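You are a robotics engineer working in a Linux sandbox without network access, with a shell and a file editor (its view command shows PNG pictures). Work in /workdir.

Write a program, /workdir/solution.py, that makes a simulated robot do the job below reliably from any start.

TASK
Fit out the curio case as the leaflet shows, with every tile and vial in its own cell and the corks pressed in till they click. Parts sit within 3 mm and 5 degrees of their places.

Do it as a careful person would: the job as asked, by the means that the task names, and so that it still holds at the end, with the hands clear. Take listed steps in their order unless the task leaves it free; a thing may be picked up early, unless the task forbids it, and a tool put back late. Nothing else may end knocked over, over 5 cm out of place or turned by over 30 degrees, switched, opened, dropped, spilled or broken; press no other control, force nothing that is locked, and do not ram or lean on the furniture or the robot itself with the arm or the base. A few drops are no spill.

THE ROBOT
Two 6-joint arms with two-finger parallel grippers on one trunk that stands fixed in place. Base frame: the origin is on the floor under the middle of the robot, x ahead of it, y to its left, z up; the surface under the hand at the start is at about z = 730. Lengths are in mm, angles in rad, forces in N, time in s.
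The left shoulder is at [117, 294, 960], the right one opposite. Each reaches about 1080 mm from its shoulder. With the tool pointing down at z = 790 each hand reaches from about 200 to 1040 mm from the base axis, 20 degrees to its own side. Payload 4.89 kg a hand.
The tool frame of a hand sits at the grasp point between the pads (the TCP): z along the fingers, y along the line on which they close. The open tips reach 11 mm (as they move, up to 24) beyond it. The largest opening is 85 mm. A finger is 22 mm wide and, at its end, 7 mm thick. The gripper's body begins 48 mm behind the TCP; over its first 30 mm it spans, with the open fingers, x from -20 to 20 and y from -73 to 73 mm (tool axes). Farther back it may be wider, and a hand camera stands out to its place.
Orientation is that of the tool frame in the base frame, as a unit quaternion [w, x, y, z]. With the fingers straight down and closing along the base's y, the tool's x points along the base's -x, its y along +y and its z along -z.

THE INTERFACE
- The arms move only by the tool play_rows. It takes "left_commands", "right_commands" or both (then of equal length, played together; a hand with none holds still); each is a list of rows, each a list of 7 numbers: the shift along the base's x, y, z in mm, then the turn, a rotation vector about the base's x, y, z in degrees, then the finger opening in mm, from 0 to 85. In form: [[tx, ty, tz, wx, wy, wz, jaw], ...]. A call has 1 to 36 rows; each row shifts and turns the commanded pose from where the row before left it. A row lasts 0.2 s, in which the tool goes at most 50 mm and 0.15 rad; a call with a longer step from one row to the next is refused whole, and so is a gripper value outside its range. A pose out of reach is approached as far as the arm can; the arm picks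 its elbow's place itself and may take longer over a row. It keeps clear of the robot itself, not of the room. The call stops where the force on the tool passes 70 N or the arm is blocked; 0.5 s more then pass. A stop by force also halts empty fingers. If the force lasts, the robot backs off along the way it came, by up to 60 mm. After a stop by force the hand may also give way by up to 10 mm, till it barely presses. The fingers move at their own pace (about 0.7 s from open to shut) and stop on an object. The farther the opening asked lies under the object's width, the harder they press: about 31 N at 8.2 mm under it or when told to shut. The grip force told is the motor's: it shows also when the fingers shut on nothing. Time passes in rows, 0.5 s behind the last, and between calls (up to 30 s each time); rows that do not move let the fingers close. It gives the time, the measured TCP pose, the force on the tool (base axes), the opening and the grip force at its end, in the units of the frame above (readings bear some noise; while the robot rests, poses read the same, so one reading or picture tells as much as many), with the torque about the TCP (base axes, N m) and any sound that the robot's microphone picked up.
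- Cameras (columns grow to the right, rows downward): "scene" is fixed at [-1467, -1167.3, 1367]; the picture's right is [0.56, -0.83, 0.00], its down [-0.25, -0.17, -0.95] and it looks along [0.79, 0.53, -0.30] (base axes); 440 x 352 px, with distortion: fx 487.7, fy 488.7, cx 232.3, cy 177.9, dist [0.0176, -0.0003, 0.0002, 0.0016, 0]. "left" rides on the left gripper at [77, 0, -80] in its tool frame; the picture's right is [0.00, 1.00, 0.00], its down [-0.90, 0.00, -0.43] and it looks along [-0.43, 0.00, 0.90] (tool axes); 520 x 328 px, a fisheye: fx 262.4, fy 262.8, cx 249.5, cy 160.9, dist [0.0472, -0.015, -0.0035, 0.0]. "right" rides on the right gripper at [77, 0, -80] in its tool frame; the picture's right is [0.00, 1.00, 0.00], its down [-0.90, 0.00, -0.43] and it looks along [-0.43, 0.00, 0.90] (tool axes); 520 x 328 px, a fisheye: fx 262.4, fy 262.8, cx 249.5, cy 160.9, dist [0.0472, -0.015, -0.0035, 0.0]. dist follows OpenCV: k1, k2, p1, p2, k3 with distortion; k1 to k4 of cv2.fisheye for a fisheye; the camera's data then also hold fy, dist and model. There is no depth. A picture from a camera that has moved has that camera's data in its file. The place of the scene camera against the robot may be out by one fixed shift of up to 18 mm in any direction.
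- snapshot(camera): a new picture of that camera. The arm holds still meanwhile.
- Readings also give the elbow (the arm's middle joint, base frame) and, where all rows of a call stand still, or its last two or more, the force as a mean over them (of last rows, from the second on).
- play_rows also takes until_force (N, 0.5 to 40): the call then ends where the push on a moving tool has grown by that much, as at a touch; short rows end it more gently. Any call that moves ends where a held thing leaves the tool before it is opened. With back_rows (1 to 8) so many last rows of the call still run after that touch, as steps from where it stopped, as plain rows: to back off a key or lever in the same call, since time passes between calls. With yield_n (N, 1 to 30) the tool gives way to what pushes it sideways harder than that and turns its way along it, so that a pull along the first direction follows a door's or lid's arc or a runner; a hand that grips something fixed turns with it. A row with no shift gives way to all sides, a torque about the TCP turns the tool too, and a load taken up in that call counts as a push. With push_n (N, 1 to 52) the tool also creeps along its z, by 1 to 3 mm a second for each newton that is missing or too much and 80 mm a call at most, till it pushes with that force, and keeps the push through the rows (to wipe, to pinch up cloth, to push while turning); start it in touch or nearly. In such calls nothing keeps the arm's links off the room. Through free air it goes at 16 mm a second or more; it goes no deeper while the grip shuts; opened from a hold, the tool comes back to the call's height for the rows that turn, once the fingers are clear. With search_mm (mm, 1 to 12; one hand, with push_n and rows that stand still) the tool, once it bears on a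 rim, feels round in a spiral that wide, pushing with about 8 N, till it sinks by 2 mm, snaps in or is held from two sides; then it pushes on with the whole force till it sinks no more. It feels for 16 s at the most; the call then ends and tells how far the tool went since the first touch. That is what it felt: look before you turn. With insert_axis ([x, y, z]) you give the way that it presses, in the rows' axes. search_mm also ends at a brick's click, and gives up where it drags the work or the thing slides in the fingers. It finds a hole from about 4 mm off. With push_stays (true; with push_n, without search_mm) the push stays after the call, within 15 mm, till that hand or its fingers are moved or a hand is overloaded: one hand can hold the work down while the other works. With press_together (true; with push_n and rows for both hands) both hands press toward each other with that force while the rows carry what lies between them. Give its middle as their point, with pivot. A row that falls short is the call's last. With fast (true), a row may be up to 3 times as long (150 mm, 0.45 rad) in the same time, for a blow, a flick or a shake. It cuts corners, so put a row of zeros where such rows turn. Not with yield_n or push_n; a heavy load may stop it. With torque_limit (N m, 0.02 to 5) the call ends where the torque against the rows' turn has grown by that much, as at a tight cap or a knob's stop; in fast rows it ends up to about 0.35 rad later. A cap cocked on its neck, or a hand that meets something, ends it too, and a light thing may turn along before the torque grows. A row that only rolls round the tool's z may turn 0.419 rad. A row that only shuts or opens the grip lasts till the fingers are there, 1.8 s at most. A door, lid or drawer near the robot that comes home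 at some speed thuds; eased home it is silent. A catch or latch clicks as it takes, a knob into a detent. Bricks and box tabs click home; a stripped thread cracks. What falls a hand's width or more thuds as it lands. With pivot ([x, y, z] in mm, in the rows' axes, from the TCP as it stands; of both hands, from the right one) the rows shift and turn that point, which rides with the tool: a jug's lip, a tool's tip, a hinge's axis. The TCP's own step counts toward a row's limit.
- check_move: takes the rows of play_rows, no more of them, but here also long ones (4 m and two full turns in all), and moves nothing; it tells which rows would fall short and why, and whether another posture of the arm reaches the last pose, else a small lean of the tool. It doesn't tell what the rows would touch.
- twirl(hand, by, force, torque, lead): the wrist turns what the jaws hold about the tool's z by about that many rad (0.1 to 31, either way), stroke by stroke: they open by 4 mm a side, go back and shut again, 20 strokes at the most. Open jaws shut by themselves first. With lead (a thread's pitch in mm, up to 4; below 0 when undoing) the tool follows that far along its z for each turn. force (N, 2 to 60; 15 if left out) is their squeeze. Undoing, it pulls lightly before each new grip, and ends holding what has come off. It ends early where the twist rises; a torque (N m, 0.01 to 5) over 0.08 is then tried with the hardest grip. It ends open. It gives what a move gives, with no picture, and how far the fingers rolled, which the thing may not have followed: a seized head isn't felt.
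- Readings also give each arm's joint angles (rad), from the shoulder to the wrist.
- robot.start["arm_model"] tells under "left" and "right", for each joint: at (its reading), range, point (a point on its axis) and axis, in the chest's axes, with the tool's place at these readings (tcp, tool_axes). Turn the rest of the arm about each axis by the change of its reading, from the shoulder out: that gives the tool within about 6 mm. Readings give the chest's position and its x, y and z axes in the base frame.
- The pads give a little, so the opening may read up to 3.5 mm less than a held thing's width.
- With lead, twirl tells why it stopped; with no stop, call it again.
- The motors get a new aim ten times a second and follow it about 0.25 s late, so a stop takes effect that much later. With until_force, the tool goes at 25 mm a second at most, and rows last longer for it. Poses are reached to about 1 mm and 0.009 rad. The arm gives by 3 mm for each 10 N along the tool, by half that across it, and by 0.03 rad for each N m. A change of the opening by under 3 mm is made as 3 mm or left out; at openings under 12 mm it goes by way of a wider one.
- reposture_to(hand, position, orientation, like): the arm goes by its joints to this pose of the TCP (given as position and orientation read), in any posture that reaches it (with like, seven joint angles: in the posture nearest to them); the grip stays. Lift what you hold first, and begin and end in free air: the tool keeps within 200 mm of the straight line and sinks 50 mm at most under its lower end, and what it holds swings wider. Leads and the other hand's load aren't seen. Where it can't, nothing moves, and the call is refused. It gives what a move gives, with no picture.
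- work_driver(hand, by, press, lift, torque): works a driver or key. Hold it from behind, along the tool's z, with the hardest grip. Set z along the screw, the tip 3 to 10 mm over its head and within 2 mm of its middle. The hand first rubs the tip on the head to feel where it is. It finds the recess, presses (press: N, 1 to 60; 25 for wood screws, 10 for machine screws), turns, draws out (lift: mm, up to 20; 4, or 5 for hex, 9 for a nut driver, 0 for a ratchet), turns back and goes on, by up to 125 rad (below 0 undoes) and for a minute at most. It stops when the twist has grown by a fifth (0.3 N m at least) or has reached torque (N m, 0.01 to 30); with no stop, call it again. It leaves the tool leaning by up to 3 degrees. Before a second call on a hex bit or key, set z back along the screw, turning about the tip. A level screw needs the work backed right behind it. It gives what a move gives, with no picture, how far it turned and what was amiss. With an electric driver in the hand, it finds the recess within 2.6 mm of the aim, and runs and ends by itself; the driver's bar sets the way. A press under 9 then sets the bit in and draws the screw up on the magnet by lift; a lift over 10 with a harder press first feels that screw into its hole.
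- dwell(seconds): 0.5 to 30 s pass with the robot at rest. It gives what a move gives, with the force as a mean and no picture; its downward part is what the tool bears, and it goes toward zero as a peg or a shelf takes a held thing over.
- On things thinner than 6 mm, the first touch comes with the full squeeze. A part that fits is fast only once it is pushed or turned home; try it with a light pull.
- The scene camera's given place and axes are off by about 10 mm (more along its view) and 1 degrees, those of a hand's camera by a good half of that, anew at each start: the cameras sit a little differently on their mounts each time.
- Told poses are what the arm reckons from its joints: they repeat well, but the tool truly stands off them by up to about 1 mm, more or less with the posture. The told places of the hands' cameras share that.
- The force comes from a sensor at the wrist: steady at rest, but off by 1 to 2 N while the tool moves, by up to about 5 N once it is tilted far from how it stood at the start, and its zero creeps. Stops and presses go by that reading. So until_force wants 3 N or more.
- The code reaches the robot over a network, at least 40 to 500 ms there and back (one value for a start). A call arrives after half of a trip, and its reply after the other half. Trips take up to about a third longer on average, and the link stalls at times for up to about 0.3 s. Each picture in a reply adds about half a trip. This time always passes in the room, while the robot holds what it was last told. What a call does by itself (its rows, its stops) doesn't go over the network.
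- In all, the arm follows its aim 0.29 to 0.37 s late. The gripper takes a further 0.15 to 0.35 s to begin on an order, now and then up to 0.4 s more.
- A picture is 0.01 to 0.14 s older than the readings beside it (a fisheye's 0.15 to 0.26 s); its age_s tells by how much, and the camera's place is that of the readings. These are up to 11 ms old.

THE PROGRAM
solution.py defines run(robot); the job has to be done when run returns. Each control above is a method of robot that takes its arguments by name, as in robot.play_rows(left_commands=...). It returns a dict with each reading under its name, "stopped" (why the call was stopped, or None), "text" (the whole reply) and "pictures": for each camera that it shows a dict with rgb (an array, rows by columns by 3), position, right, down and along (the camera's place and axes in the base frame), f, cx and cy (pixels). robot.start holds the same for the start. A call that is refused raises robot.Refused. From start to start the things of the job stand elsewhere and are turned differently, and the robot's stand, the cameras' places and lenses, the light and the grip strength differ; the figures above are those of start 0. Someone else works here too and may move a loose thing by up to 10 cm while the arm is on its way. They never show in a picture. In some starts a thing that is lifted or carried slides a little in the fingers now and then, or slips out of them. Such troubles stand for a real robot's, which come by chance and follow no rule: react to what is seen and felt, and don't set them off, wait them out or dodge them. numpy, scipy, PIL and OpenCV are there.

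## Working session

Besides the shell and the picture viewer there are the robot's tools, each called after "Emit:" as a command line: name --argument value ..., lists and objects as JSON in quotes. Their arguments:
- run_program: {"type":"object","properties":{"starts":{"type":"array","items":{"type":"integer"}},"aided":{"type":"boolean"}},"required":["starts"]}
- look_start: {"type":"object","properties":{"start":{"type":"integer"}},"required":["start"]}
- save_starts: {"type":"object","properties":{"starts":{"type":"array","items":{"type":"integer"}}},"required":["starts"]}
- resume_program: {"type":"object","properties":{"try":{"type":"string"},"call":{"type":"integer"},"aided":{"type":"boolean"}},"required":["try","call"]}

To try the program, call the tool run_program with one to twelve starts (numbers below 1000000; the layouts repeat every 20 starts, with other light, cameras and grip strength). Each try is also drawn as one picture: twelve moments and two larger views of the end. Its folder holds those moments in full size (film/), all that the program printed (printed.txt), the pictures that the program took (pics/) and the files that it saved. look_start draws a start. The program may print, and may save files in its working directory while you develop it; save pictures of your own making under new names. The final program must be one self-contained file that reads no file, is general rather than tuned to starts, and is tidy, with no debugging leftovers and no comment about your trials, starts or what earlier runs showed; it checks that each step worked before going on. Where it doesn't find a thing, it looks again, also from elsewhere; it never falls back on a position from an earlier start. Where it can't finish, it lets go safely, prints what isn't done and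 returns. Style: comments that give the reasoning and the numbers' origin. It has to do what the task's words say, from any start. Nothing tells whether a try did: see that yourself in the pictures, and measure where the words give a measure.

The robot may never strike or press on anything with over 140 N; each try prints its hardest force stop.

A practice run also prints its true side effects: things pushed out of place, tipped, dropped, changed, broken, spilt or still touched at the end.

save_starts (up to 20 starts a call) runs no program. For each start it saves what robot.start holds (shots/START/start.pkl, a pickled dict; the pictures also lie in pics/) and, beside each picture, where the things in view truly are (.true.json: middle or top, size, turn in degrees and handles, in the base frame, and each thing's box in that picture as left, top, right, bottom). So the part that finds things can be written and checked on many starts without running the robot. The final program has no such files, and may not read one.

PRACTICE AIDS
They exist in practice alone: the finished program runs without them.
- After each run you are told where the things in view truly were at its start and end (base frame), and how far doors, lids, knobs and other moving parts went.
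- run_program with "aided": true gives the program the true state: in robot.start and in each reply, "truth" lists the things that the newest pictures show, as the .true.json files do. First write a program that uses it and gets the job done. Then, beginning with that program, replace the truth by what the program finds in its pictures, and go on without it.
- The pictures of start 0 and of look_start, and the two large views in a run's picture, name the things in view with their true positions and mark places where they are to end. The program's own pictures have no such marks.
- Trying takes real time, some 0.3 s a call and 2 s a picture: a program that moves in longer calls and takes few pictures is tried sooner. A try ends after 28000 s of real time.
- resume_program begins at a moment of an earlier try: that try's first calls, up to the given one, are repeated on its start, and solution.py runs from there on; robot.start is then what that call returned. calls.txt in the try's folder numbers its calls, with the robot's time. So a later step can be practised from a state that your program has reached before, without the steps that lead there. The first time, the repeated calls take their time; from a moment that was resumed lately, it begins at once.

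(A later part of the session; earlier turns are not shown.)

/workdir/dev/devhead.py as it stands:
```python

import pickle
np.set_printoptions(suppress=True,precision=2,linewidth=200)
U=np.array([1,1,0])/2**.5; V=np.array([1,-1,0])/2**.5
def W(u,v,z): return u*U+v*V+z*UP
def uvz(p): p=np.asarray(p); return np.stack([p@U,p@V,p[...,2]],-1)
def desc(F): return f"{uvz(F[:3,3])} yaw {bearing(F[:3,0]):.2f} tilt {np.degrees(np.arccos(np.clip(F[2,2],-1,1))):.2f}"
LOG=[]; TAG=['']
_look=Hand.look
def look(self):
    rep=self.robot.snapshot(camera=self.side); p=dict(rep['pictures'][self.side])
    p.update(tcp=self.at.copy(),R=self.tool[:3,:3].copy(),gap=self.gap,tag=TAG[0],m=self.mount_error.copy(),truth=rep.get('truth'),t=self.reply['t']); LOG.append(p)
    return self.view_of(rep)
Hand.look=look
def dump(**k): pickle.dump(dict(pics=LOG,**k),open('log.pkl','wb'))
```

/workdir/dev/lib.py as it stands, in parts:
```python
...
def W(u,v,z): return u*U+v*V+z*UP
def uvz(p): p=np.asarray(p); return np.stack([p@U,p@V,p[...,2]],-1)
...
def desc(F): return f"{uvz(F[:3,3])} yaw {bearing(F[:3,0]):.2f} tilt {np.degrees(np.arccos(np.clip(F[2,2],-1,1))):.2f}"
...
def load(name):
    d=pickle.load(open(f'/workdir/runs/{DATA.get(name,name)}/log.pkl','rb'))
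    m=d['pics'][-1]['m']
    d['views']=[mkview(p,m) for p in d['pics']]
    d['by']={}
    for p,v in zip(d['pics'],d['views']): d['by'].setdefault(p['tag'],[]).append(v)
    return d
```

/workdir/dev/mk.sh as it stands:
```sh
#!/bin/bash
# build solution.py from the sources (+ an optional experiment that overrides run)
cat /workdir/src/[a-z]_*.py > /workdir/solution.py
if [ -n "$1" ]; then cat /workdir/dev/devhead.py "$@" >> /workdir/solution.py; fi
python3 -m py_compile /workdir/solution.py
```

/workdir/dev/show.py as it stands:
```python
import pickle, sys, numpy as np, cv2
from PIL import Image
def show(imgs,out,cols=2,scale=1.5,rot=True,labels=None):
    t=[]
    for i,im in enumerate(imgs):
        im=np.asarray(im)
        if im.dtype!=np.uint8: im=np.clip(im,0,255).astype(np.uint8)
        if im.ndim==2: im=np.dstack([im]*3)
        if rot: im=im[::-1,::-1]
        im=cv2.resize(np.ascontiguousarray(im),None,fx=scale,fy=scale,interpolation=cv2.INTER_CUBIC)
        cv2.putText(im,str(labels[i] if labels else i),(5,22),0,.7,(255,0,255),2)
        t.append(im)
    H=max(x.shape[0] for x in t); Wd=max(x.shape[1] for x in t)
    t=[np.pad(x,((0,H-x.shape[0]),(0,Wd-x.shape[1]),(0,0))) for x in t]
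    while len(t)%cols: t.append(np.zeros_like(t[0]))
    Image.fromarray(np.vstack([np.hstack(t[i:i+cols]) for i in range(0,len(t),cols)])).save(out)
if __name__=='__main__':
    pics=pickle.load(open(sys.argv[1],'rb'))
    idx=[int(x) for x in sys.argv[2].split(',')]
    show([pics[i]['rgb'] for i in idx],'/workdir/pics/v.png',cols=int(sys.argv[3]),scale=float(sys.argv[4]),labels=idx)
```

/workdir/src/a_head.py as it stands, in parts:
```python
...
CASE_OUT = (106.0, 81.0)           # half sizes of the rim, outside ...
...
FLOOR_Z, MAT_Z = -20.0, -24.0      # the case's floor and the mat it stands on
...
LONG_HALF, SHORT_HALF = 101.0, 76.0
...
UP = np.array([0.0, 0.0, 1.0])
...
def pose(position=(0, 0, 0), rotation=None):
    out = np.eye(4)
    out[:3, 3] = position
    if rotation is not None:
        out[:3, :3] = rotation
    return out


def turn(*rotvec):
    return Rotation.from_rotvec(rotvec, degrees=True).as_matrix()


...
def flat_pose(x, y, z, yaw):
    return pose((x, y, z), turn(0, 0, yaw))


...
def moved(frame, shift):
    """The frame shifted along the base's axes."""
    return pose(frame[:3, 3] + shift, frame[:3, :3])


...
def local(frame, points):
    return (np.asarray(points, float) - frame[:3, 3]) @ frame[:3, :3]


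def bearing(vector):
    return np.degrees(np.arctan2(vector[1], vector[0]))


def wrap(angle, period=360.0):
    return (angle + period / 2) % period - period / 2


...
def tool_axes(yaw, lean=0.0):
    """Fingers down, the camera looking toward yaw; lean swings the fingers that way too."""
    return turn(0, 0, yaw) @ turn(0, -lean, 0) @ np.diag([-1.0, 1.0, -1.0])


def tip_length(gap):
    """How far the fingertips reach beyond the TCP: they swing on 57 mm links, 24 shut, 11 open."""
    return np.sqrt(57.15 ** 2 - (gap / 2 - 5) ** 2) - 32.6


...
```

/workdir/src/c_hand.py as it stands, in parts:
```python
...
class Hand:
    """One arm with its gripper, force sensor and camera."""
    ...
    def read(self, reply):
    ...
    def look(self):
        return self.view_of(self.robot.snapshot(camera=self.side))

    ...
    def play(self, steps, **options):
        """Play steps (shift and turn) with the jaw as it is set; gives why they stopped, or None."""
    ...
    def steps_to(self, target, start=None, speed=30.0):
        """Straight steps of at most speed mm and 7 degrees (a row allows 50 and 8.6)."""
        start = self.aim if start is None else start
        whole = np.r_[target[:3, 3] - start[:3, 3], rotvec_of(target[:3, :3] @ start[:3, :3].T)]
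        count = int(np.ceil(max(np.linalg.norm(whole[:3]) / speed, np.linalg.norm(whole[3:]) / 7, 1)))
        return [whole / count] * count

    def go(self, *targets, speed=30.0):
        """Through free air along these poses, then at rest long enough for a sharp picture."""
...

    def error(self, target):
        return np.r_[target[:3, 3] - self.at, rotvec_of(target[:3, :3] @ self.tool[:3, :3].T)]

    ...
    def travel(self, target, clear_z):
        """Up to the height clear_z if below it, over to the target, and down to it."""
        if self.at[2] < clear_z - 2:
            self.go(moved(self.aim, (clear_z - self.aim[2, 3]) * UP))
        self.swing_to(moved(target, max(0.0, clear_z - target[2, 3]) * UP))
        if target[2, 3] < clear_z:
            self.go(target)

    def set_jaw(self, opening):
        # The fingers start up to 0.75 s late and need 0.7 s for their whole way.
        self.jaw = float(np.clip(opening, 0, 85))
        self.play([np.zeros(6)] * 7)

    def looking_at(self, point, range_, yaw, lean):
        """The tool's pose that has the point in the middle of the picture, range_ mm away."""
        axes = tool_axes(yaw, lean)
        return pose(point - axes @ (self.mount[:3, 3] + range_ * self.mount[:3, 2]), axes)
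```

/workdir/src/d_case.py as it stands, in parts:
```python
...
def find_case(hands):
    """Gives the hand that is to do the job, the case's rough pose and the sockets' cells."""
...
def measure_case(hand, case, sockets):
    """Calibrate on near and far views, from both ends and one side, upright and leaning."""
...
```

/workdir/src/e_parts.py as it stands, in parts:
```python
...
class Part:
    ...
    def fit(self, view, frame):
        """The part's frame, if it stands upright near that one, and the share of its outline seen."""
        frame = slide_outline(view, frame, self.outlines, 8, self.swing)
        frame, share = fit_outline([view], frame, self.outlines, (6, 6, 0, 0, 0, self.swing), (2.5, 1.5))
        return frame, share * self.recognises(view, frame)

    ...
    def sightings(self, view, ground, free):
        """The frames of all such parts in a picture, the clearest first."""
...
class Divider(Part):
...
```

Emit:
run_program --starts '[1]'

```text
start 1: the program ran to its end; ended at 272 s after 125 calls; force stops 0; side effects: none; picture: runs/013_start1/film.png
truly, at the start (base frame, mm): short divider middle [554.0, -521.0, 751.0], turned -135.0 degrees; short divider middle [580.0, -547.0, 751.0], turned -135.0 degrees; short divider middle [606.0, -573.0, 751.0], turned -135.0 degrees; long divider middle [632.0, -599.0, 751.0], turned -135.0 degrees; long divider middle [659.0, -626.0, 751.0], turned -135.0 degrees; cream reel tile middle [940.0, -56.0, 762.0], turned -128.0 degrees; red die tile middle [948.0, -290.0, 758.0], turned -133.0 degrees; black cog tile middle [884.0, -113.0, 758.0], turned -138.0 degrees; blue knob tile middle [1001.0, -116.0, 762.0], turned -130.0 degrees; yellow marble tile middle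 [827.0, -169.0, 762.0], turned -135.0 degrees; purple thimble tile middle [944.0, -173.0, 760.0], turned -140.0 degrees; green acorn tile middle [1061.0, -176.0, 764.0], turned -132.0 degrees; orange compass tile middle [888.0, -229.0, 757.0], turned -137.0 degrees; teal bead tile middle [1004.0, -233.0, 761.0], turned -129.0 degrees; red pigment vial middle [523.0, -452.0, 767.0], turned -135.0 degrees; blue pigment vial middle [481.0, -495.0, 767.0], turned -135.0 degrees
truly, at the end (base frame, mm): short divider middle [735.0, -403.0, 767.0], turned 135.0 degrees; short divider middle [771.0, -367.0, 766.0], turned 135.0 degrees; short divider middle [806.0, -332.0, 766.0], turned 135.0 degrees; long divider middle [753.0, -350.0, 755.0], turned -135.0 degrees; long divider middle [788.0, -385.0, 755.0], turned -135.0 degrees; cream reel tile middle [941.0, -56.0, 762.0], turned -128.0 degrees; red die tile middle [948.0, -290.0, 758.0], turned -133.0 degrees; black cog tile middle [884.0, -113.0, 758.0], turned -138.0 degrees; blue knob tile middle [1001.0, -116.0, 762.0], turned -130.0 degrees; yellow marble tile middle [827.0, -169.0, 762.0], turned -135.0 degrees; purple thimble tile middle [944.0, -173.0, 760.0], turned -140.0 degrees; green acorn tile middle [1061.0, -176.0, 764.0], turned -132.0 degrees; orange compass tile middle [888.0, -229.0, 757.0], turned -137.0 degrees; teal bead tile middle [1004.0, -233.0, 761.0], turned -129.0 degrees; red pigment vial middle [523.0, -452.0, 767.0], turned -135.0 degrees; blue pigment vial middle [481.0, -495.0, 767.0], turned -135.0 degrees
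ap 3.9 None 
search     t225 uvz[286.02 807.16 789.  ] yaw -45.18 F[-0.04  1.02  5.96] M[ 0.02 -0.05  0.02] gap 3.9 stopped in row 3 (right hand): it sank and bears again, or is held from two sides; the commanded pose is now the measured one 
t: 224.7
left_position: [439.2, 419.1, 1080.0]
left_orientation: [0.0, -0.001, 1.0, 0.0]
left_ft_force: [-0.4, -0.2, -0.4]
left_mean force: [-0.36, -0.18, -0.38]
left_moment: [0.05, -0.06, 0.01]
left_finger_gap: 85.3
left_gripper_force: 0.0
left_joint angles: [-0.36, -0.323, 0.0, 1.998, 1.676, 1.571, -0.358]
left_elbow: [-63.9, 366.1, 1363.0]
right_position: [773.0, -368.5, 789.0]
right_orientatio
open       t228 uvz[286.02 807.16 789.2 ] yaw -45.18 F[-0.01 -0.25  0.44] M[-0.04  0.04  0.02] gap 12.0 None 
4 [ 23.84 834.33 740.61] yaw 44.93 tilt 0.00 0.7443181818181818
down       t245 uvz[ 24.11 833.89 774.1 ] yaw 44.92 F[-0.42  0.    0.2 ] M[-0.02  0.08  0.02] gap 15.6 None 
shut       t248 uvz[ 24.11 833.89 774.1 ] yaw 44.92 F[-0.45 -0.15  0.35] M[-0.06  0.08  0.02] gap 3.9 None 
[ 0.14 -0.28 33.5 ] [-0.27 -0.24 -0.01]
lifted     t250 uvz[ 23.9  833.82 869.5 ] yaw 44.92 F[-0.02 -0.64 -0.31] M[-0.01  0.01  0.  ] gap 3.9 None 
hover      t256 uvz[336.44 804.83 804.3 ] yaw -45.03 F[-0.16 -0.03  0.24] M[-0.04  0.08  0.04] gap 3.9 None 
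case [285.56 804.58 764.61] yaw -135.02 tilt 0.00 0.9
err [-0.15 -0.06  0.09] [ 0.65 -0.15 26.2 ]
descend    t259 uvz[336.23 804.48 798.2 ] yaw -45.13 F[-0.92  0.07  1.5 ] M[0.11 0.11 0.04] gap 3.9 stopped in row 5 (right hand): the force on the tool changed by as much as was asked; the commanded pose now lies on the row's line, as far along as the tool got 
rest       t260 uvz[336.23 804.48 798.2 ] yaw -45.13 F[-0.68  0.14  0.94] M[0.06 0.09 0.04] gap 3.9 None 
search     t266 uvz[335.95 806.6  788.6 ] yaw -45.21 F[-0.49  0.72  6.78] M[-0.01  0.01  0.01] gap 3.9 stopped in row 3 (right hand): it sank and bears again, or is held from two sides; the commanded pose is now the measured one 
t: 265.6
left_position: [439.2, 419.1, 1080.0]
left_orientation: [0.0, -0.001, 1.0, 0.0]
left_ft_force: [-0.5, 0.0, -0.5]
left_mean force: [-0.39, -0.22, -0.36]
left_moment: [0.02, -0.08, 0.01]
left_finger_gap: 85.3
left_gripper_force: 0.0
left_joint angles: [-0.36, -0.323, 0.0, 1.998, 1.676, 1.571, -0.358]
left_elbow: [-63.9, 366.1, 1363.0]
right_position: [807.9, -332.8, 788.6]
right_orientation
open       t269 uvz[335.88 806.53 788.6 ] yaw -45.21 F[ 0.27 -0.11  0.05] M[-0.02  0.02  0.01] gap 12.0 None
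```

```bash
cd /workdir; grep -v -E '^(left|right|t:)' runs/013_start1/printed.txt | cut -c1-150 | grep -v -E '^(down|shut|lifted|rest)'; cd dev; python3 -c "
from lib import *
d=load('013_start1'); b=d['by']
show([v.rgb for v in (b['pre'][0],b['held'][0],b['hover'][0],b['hover'][2],b['after'][-1],b['done'][-1])],'../pics/v.png',cols=3,scale=1.2)"
```

```text
[285.79 804.73 764.61] yaw -135.12 tilt 0.00
0 [ 23.46 908.19 740.61] yaw 44.91 tilt 0.00 0.7636363636363637
[ 0.27  0.46 33.59] [-0.15  0.06 -0.13]
hover      t75 uvz[286.02 830.07 804.5 ] yaw 44.67 F[-0.07  0.44  0.32] M[0.03 0.01 0.02] gap 3.9 None 
case [285.96 804.6  764.61] yaw -135.04 tilt 0.00 0.9966101694915255
err [-0.06 -0.15 -0.21] [ 0.02  0.34 26.3 ]
descend    t77 uvz[286.66 830.57 797.6 ] yaw 44.67 F[0.14 0.42 0.1 ] M[0.07 0.   0.02] gap 3.9 stopped in row 5 (right hand): the force on the tool ch
search     t87 uvz[285.46 828.66 783.3 ] yaw 45.28 F[-0.18 -0.33  6.3 ] M[-0.06  0.07 -0.03] gap 3.9 stopped in row 3 (right hand): it sank and bears 
open       t90 uvz[285.53 828.59 783.4 ] yaw 45.28 F[-0.13 -0.12  0.68] M[-0.01  0.06  0.  ] gap 12.0 None 
1 [ 23.82 871.42 740.61] yaw 44.92 tilt 0.00 0.7818181818181819
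[ 0.89  0.17 33.59] [0.11 0.04 0.  ]
hover      t118 uvz[287.16 779.59 804.3 ] yaw 44.77 F[ 0.52  0.04 -0.25] M[-0.01 -0.01  0.01] gap 3.9 None 
case [285.36 804.5  764.61] yaw -135.10 tilt 0.00 0.9815789473684211
err [ 0.11  0.04 -0.11] [ 0.43 -0.15 26.1 ]
descend    t121 uvz[287.09 779.66 796.3 ] yaw 44.82 F[-0.21  0.35  0.1 ] M[0.05 0.02 0.01] gap 3.9 stopped in row 5 (right hand): the force on the too
search     t143 uvz[287.58 778.88 777.9 ] yaw 44.31 F[-1.51 -0.16  6.76] M[-0.08 -0.08  0.26] gap 4.4 None 
open       t147 uvz[287.58 779.16 777.9 ] yaw 44.41 F[ 0.09 -0.3  -0.34] M[-0.04 -0.01  0.02] gap 12.0 None 
2 [ 23.91 760.39 740.61] yaw 44.93 tilt 0.00 0.7272727272727273
[-0.07 -0.47 33.4 ] [0.02 0.26 0.2 ]
hover      t178 uvz[235.54 804.33 803.5 ] yaw -45.28 F[ 0.08 -0.11  0.19] M[-0.04  0.06  0.02] gap 3.9 None 
case [286.2  804.82 764.61] yaw -135.12 tilt 0.00 0.9640718562874252
err [-0.04 -0.11 -0.16] [-0.25 -0.23 25.5 ]
descend    t180 uvz[235.75 804.97 797.7 ] yaw -45.28 F[-0.14 -0.14  0.8 ] M[-0.05  0.08  0.04] gap 3.9 stopped in row 4 (right hand): the force on the
search     t185 uvz[235.82 802.5  788.4 ] yaw -45.07 F[ 0.02 -1.76  5.56] M[-0.08 -0.01  0.03] gap 3.9 stopped in row 3 (right hand): it sank and bear
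open       t189 uvz[235.82 802.5  788.5 ] yaw -45.07 F[-0.23  0.49  0.29] M[0.09 0.08 0.03] gap 12.0 None 
3 [ 23.72 797.43 740.61] yaw 44.81 tilt 0.00 0.7840909090909091
[ 0.48  0.07 34.09] [ 0.06  0.15 -0.04]
hover      t217 uvz[285.53 805.39 805.  ] yaw -45.03 F[0.35 0.08 0.37] M[ 0.04 -0.01  0.03] gap 3.9 None 
case [285.55 805.   764.61] yaw -135.00 tilt 0.00 0.9508928571428571
err [ 0.11 -0.04  0.09] [-0.26  0.18 26.3 ]
descend    t219 uvz[286.17 805.61 798.3 ] yaw -45.03 F[ 0.21 -0.35  0.1 ] M[-0.03  0.    0.02] gap 3.9 stopped in row 5 (right hand): the force on the
search     t225 uvz[286.02 807.16 789.  ] yaw -45.18 F[-0.04  1.02  5.96] M[ 0.02 -0.05  0.02] gap 3.9 stopped in row 3 (right hand): it sank and bear
open       t228 uvz[286.02 807.16 789.2 ] yaw -45.18 F[-0.01 -0.25  0.44] M[-0.04  0.04  0.02] gap 12.0 None 
4 [ 23.84 834.33 740.61] yaw 44.93 tilt 0.00 0.7443181818181818
[ 0.14 -0.28 33.5 ] [-0.27 -0.24 -0.01]
hover      t256 uvz[336.44 804.83 804.3 ] yaw -45.03 F[-0.16 -0.03  0.24] M[-0.04  0.08  0.04] gap 3.9 None 
case [285.56 804.58 764.61] yaw -135.02 tilt 0.00 0.9
err [-0.15 -0.06  0.09] [ 0.65 -0.15 26.2 ]
descend    t259 uvz[336.23 804.48 798.2 ] yaw -45.13 F[-0.92  0.07  1.5 ] M[0.11 0.11 0.04] gap 3.9 stopped in row 5 (right hand): the force on the to
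search     t266 uvz[335.95 806.6  788.6 ] yaw -45.21 F[-0.49  0.72  6.78] M[-0.01  0.01  0.01] gap 3.9 stopped in row 3 (right hand): it sank and bear
open       t269 uvz[335.88 806.53 788.6 ] yaw -45.21 F[ 0.27 -0.11  0.05] M[-0.02  0.02  0.01] gap 12.0 None 
```

View /workdir/pics/v.png

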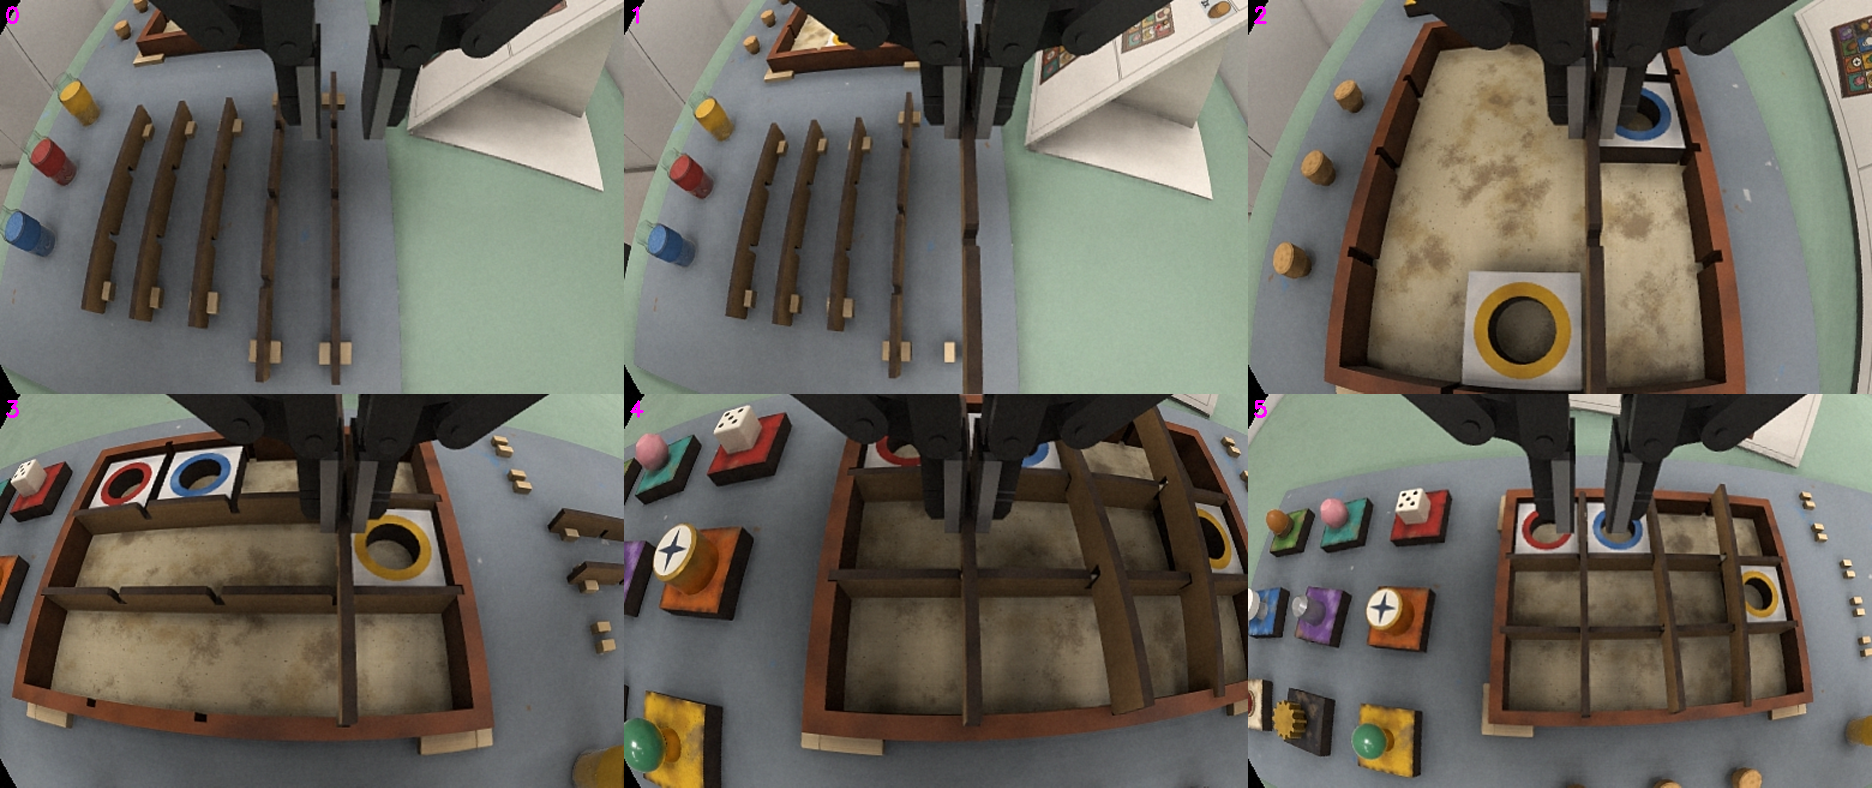

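```bash
cd /workdir; python3 - <<'E'
s=open('src/c_hand.py').read()
s=s.replace('''    def error(self, target):''','''    def trace(self, poses, **options):
        """One row to each of these poses, in touch with things; gives why it stopped, or None."""
        steps = [step for start, end in zip([self.aim] + poses, poses) for step in self.steps_to(end, start)]
        return self.play(steps + [np.zeros(6)] * 2, **options)

    def touch(self, target, force):
        """Slowly toward a pose, till the push has grown by that force; gives whether it has."""
        return bool(self.play(self.steps_to(target, speed=3.0), until_force=force))

    def rise(self, height):
        if self.aim[2, 3] < height - 2:
            self.go(moved(self.aim, (height - self.aim[2, 3]) * UP))

    def error(self, target):''')
s=s.replace('''        if self.at[2] < clear_z - 2:
            self.go(moved(self.aim, (clear_z - self.aim[2, 3]) * UP))
''','''        self.rise(clear_z)
''')
open('src/c_hand.py','w').write(s)
E
cat > dev/x3.py <<'E'
def st(hand,msg,case=None):
    r=hand.reply
    print(f"{msg:7s} uvz{uvz(hand.at)} yaw {bearing(-hand.tool[:3,0]):.2f} F{np.array([hand.force@U,hand.force@V,hand.force[2]]).round(1)} M{np.array([hand.moment@U,hand.moment@V,hand.moment[2]])} {'STOP' if r['stopped'] else ''} {r.get('sound','')}")
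def sweep(count, width):
    return width*np.array([(0,.7,1,.7,0,-.7,-1,-.7)[i%8] for i in range(1,count+1)])
def insert(hand,rim,held,half,verbose):
    """rim: divider's frame when it stands on the rim over its slots"""
    unheld=np.linalg.inv(held)
    beside=rim@pose((0,7,0))@unheld
    hand.go(moved(beside,8*UP)); hand.touch(moved(beside,-8*UP),10); hand.play([np.zeros(6)]*2)
    dz=hand.at[2]-beside[2,3]
    if verbose: st(hand,f'lvl{dz:.1f}')
    rim=moved(rim,dz*UP)
    def at(along,across,low,high):
        tilt=np.degrees(np.arcsin((high-low)/(2*half)))
        return rim@pose((half+along,across,low),turn(0,tilt,0))@pose((-half,0,0))@unheld
    hand.go(moved(hand.aim,6*UP),at(-1.5,0,2,14))
    n=20; hand.trace([at(-1.5,y,z,z+12) for y,z in zip(sweep(n,1.8),np.linspace(0,-4,n))],until_force=25)
    if verbose: st(hand,'A in')
    hit=hand.touch(at(4,0,-4,8),4)
    along=(hand.tool[:3,3]-at(0,0,-4,8)[:3,3])@rim[:3,0] if hit else 0.5
    if verbose: st(hand,f'end{along:.1f}')
    n=24; hand.trace([at(along,0,-4,z) for z in (5,2)]+[at(along,y,-4,z) for y,z in zip(sweep(n,1.8),np.linspace(0.5,-4,n))],until_force=25)
    if verbose: st(hand,'B in')
    along-=0.5
    n=24; hand.trace([at(along,0,-8,-8)]+[at(along+x,y,z,z) for x,y,z in zip(sweep(n+2,1.0)[2:],sweep(n,1.0),np.linspace(-9,-13.5,n))]+[at(along,0,-13.5,-13.5)],until_force=25)
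    st(hand,f'down{along+.5:.1f}')
def run(robot):
    hands=[Hand(robot,s) for s in ('left','right')]
    case=sockets=None; rng=np.random.default_rng(0)
    try:
        TAG[0]='find'
        hand,case,sockets=find_case(hands)
        TAG[0]='calib'
        case,views=measure_case(hand,case,sockets); print(desc(case))
        cz=case[2,3]; g=cz+MAT_Z; clear=cz+105
        free=lambda p:(np.abs(local(case,p)[...,:2])>np.add(CASE_OUT,12)).any(-1)&(p@V<940)
        parts=[Divider('l',flat_pose(0,y,FLOOR_Z,0),LONG_HALF) for y in (25,-25)]+[Divider('s',flat_pose(x,0,FLOOR_Z,90),SHORT_HALF) for x in (50,0,-50)]
        for k,part in enumerate(parts):
            TAG[0]='wide'; hand.jaw=85
            hand.travel(hand.looking_at(W(30,880,g),300,-45,-15),clear); v=hand.look()
            F=part.sightings(v,g,free)[0]
            def grip(F):
                yaw=bearing(F[:3,0]); yaw=45+wrap(yaw-45,180)
                F=flat_pose(*F[:3,3],yaw)
                return F,F@pose((0,0,9+tip_length(4)),tool_axes(0))
            F,T=grip(F); TAG[0]='pre'; hand.jaw=16
            hand.travel(moved(T,75*UP),clear); v=hand.look()
            F,share=part.fit(v,F); F,T=grip(F); print('==',k,desc(F),share)
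            hand.go(moved(T,20*UP)); hand.touch(T,5)
            hand.set_jaw(0)
            held=np.linalg.inv(hand.tool)@F
            held=pose(held[:3,3]*(1,0,1),tool_axes(0))
            goal=case@part.seat; want=45 if part.half==LONG_HALF else -45
            rim=flat_pose(*goal[:2,3],cz,want+wrap(bearing(goal[:3,0])-want,180))
            hand.travel(moved(rim@np.linalg.inv(held),12*UP),clear)
            for trial in range(4):
                e=rng.uniform(-1,1,3)*(1.2,0.8,0.25)*(trial<3); print('offset',e)
                insert(hand,rim@flat_pose(e[0],e[1],0,e[2]),held,part.half,trial==0)
                if trial<3: hand.trace([moved(hand.aim,z*UP) for z in range(3,25,3)])
            hand.set_jaw(12)
            hand.go(moved(hand.aim,20*UP)); hand.set_jaw(0)
            P=pose(rim[:3,3]+tip_length(0)*UP,hand.aim[:3,:3]); hand.touch(moved(P,-5*UP),8); hand.play([np.zeros(6)]*2); st(hand,f'press{hand.at[2]-P[2,3]:.1f}')
            hand.rise(clear); TAG[0]='done'; hand.look()
    finally: dump(case=case,sockets=sockets)
E
dev/mk.sh dev/x3.py
```

```text
(no output)
```

Emit:
run_program --starts '[1]'

```text
start 1: the program ran to its end; ended at 836 s after 289 calls; force stops 0; side effects: none; picture: runs/014_start1/film.png
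truly, at the start (base frame, mm): short divider middle [554.0, -521.0, 751.0], turned -135.0 degrees; short divider middle [580.0, -547.0, 751.0], turned -135.0 degrees; short divider middle [606.0, -573.0, 751.0], turned -135.0 degrees; long divider middle [632.0, -599.0, 751.0], turned -135.0 degrees; long divider middle [659.0, -626.0, 751.0], turned -135.0 degrees; cream reel tile middle [940.0, -56.0, 762.0], turned -128.0 degrees; red die tile middle [948.0, -290.0, 758.0], turned -133.0 degrees; black cog tile middle [884.0, -113.0, 758.0], turned -138.0 degrees; blue knob tile middle [1001.0, -116.0, 762.0], turned -130.0 degrees; yellow marble tile middle [827.0, -169.0, 762.0], turned -135.0 degrees; purple thimble tile middle [944.0, -173.0, 760.0], turned -140.0 degrees; green acorn tile middle [1061.0, -176.0, 764.0], turned -132.0 degrees; orange compass tile middle [888.0, -229.0, 757.0], turned -137.0 degrees; teal bead tile middle [1004.0, -233.0, 761.0], turned -129.0 degrees; red pigment vial middle [523.0, -452.0, 767.0], turned -135.0 degrees; blue pigment vial middle [481.0, -495.0, 767.0], turned -135.0 degrees
truly, at the end (base frame, mm): short divider middle [736.0, -403.0, 755.0], turned 135.0 degrees; short divider middle [772.0, -368.0, 755.0], turned 135.0 degrees; short divider middle [807.0, -333.0, 755.0], turned 135.0 degrees; long divider middle [789.0, -386.0, 755.0], turned -135.0 degrees; long divider middle [754.0, -350.0, 755.0], turned -135.0 degrees; cream reel tile middle [941.0, -56.0, 762.0], turned -128.0 degrees; red die tile middle [948.0, -290.0, 758.0], turned -133.0 degrees; black cog tile middle [884.0, -113.0, 758.0], turned -138.0 degrees; blue knob tile middle [1001.0, -116.0, 762.0], turned -130.0 degrees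; yellow marble tile middle [828.0, -169.0, 762.0], turned -135.0 degrees; purple thimble tile middle [945.0, -173.0, 760.0], turned -140.0 degrees; green acorn tile middle [1061.0, -176.0, 764.0], turned -132.0 degrees; orange compass tile middle [888.0, -229.0, 757.0], turned -137.0 degrees; teal bead tile middle [1005.0, -233.0, 761.0], turned -129.0 degrees; red pigment vial middle [524.0, -452.0, 767.0], turned -135.0 degrees; blue pigment vial middle [482.0, -495.0, 767.0], turned -135.0 degrees
 0.06  0.05] STOP 
B in    uvz[235.25 806.17 793.9 ] yaw -44.56 F[ 1.1 -1.   0.1] M[ 0.03  0.1  -0.1 ]  
down0.9 uvz[235.33 806.24 783.7 ] yaw -44.77 F[ 0.4 -0.9  0.2] M[ 0.03  0.08 -0.03]  
offset [1.15 0.3  0.08]
down0.1 uvz[235.61 806.24 784.4 ] yaw -45.03 F[-0.2 -2.6  0.1] M[ 0.04  0.01 -0.01]  
offset [ 0.45 -0.18 -0.18]
down0.7 uvz[235.4  806.17 783.8 ] yaw -45.03 F[-0.3 -0.1 -0.2] M[-0.    0.11  0.04]  
offset [ 0.  0. -0.]
down1.3 uvz[235.47 806.24 783.9 ] yaw -44.92 F[-0.2 -1.  -0.4] M[-0.02  0.04  0.  ]  
press-0.1 uvz[235.68 806.03 788.7 ] yaw -44.92 F[-0.6 -0.7  0.1] M[-0.11  0.06  0.03]  
== 3 [ 24.03 797.47 740.43] yaw 44.86 tilt 0.00 0.8863636363636364
offset [-0.03  0.62  0.22]
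lvl-0.2 uvz[293.45 804.55 797.9 ] yaw -44.92 F[-0.6 -0.4  0.4] M[-0.05  0.15  0.03]  
A in    uvz[286.31 806.03 799.6 ] yaw -44.82 F[-0.5 -0.  -0.8] M[ 0.01  0.11 -0.01]  
end1.0  uvz[286.24 808.51 799.5 ] yaw -44.82 F[-0.4 -1.6 -0.5] M[-0.06  0.11  0.03] STOP 
B in    uvz[285.6  806.17 793.9 ] yaw -45.03 F[-1.7 -3.8  0.6] M[ 0.04  0.08 -0.08]  
down1.0 uvz[285.81 805.82 784.9 ] yaw -44.77 F[-0.9 -0.8 -0.9] M[-0.01  0.15  0.04]  
offset [-0.34  0.11 -0.09]
down1.3 uvz[285.6  805.89 784.6 ] yaw -45.13 F[-0.8 -2.3 -0.1] M[-0.01  0.06  0.01]  
offset [ 0.23 -0.26 -0.05]
down0.9 uvz[285.18 805.75 784.1 ] yaw -45.03 F[-0.4 -1.1 -0.7] M[-0.05  0.12  0.03]  
offset [ 0. -0.  0.]
down1.2 uvz[285.67 806.1  784.4 ] yaw -45.18 F[-0.5 -0.8 -0.6] M[-0.04  0.13  0.03]  
press0.0 uvz[285.67 805.25 788.8 ] yaw -45.18 F[-0.7 -0.1  0.9] M[-0.07  0.11  0.  ]  
== 4 [ 23.93 834.49 740.43] yaw 44.99 tilt 0.00 0.7045454545454546
offset [-1.    0.53  0.14]
lvl0.3  uvz[343.65 803.84 798.  ] yaw -44.92 F[-0.8 -0.6  0.3] M[-0.1   0.17  0.02]  
A in    uvz[336.94 804.48 800.  ] yaw -44.81 F[ 0.2 -0.2  1.4] M[-0.11  0.16  0.04]  
end-1.7 uvz[336.72 804.69 800.1 ] yaw -44.81 F[ 0.1 -1.   0.4] M[-0.01  0.16  0.04] STOP 
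B in    uvz[335.52 802.5  795.3 ] yaw -44.92 F[0.  0.2 5. ] M[ 0.35  0.12 -0.01]  
down-1.7 uvz[335.81 802.64 789.8 ] yaw -44.92 F[-1.9 -0.3 11.2] M[0.59 0.13 0.04]  
offset [-0.63  0.6  -0.22]
down1.3 uvz[335.95 805.61 784.2 ] yaw -45.18 F[-1.1 -1.6  0.3] M[-0.07  0.16  0.02]  
offset [-0.39 -0.56 -0.02]
down1.2 uvz[335.38 805.89 784.2 ] yaw -45.13 F[-0.5 -1.3 -0.4] M[-0.08  0.18  0.08]  
offset [ 0. -0. -0.]
down0.8 uvz[334.96 805.75 784.6 ] yaw -45.03 F[-0.8 -1.  -0.4] M[-0.04  0.15  0.04]  
press0.0 uvz[336.51 805.04 788.8 ] yaw -45.03 F[-1.2 -0.3  0. ] M[-0.07  0.21  0.02]
```

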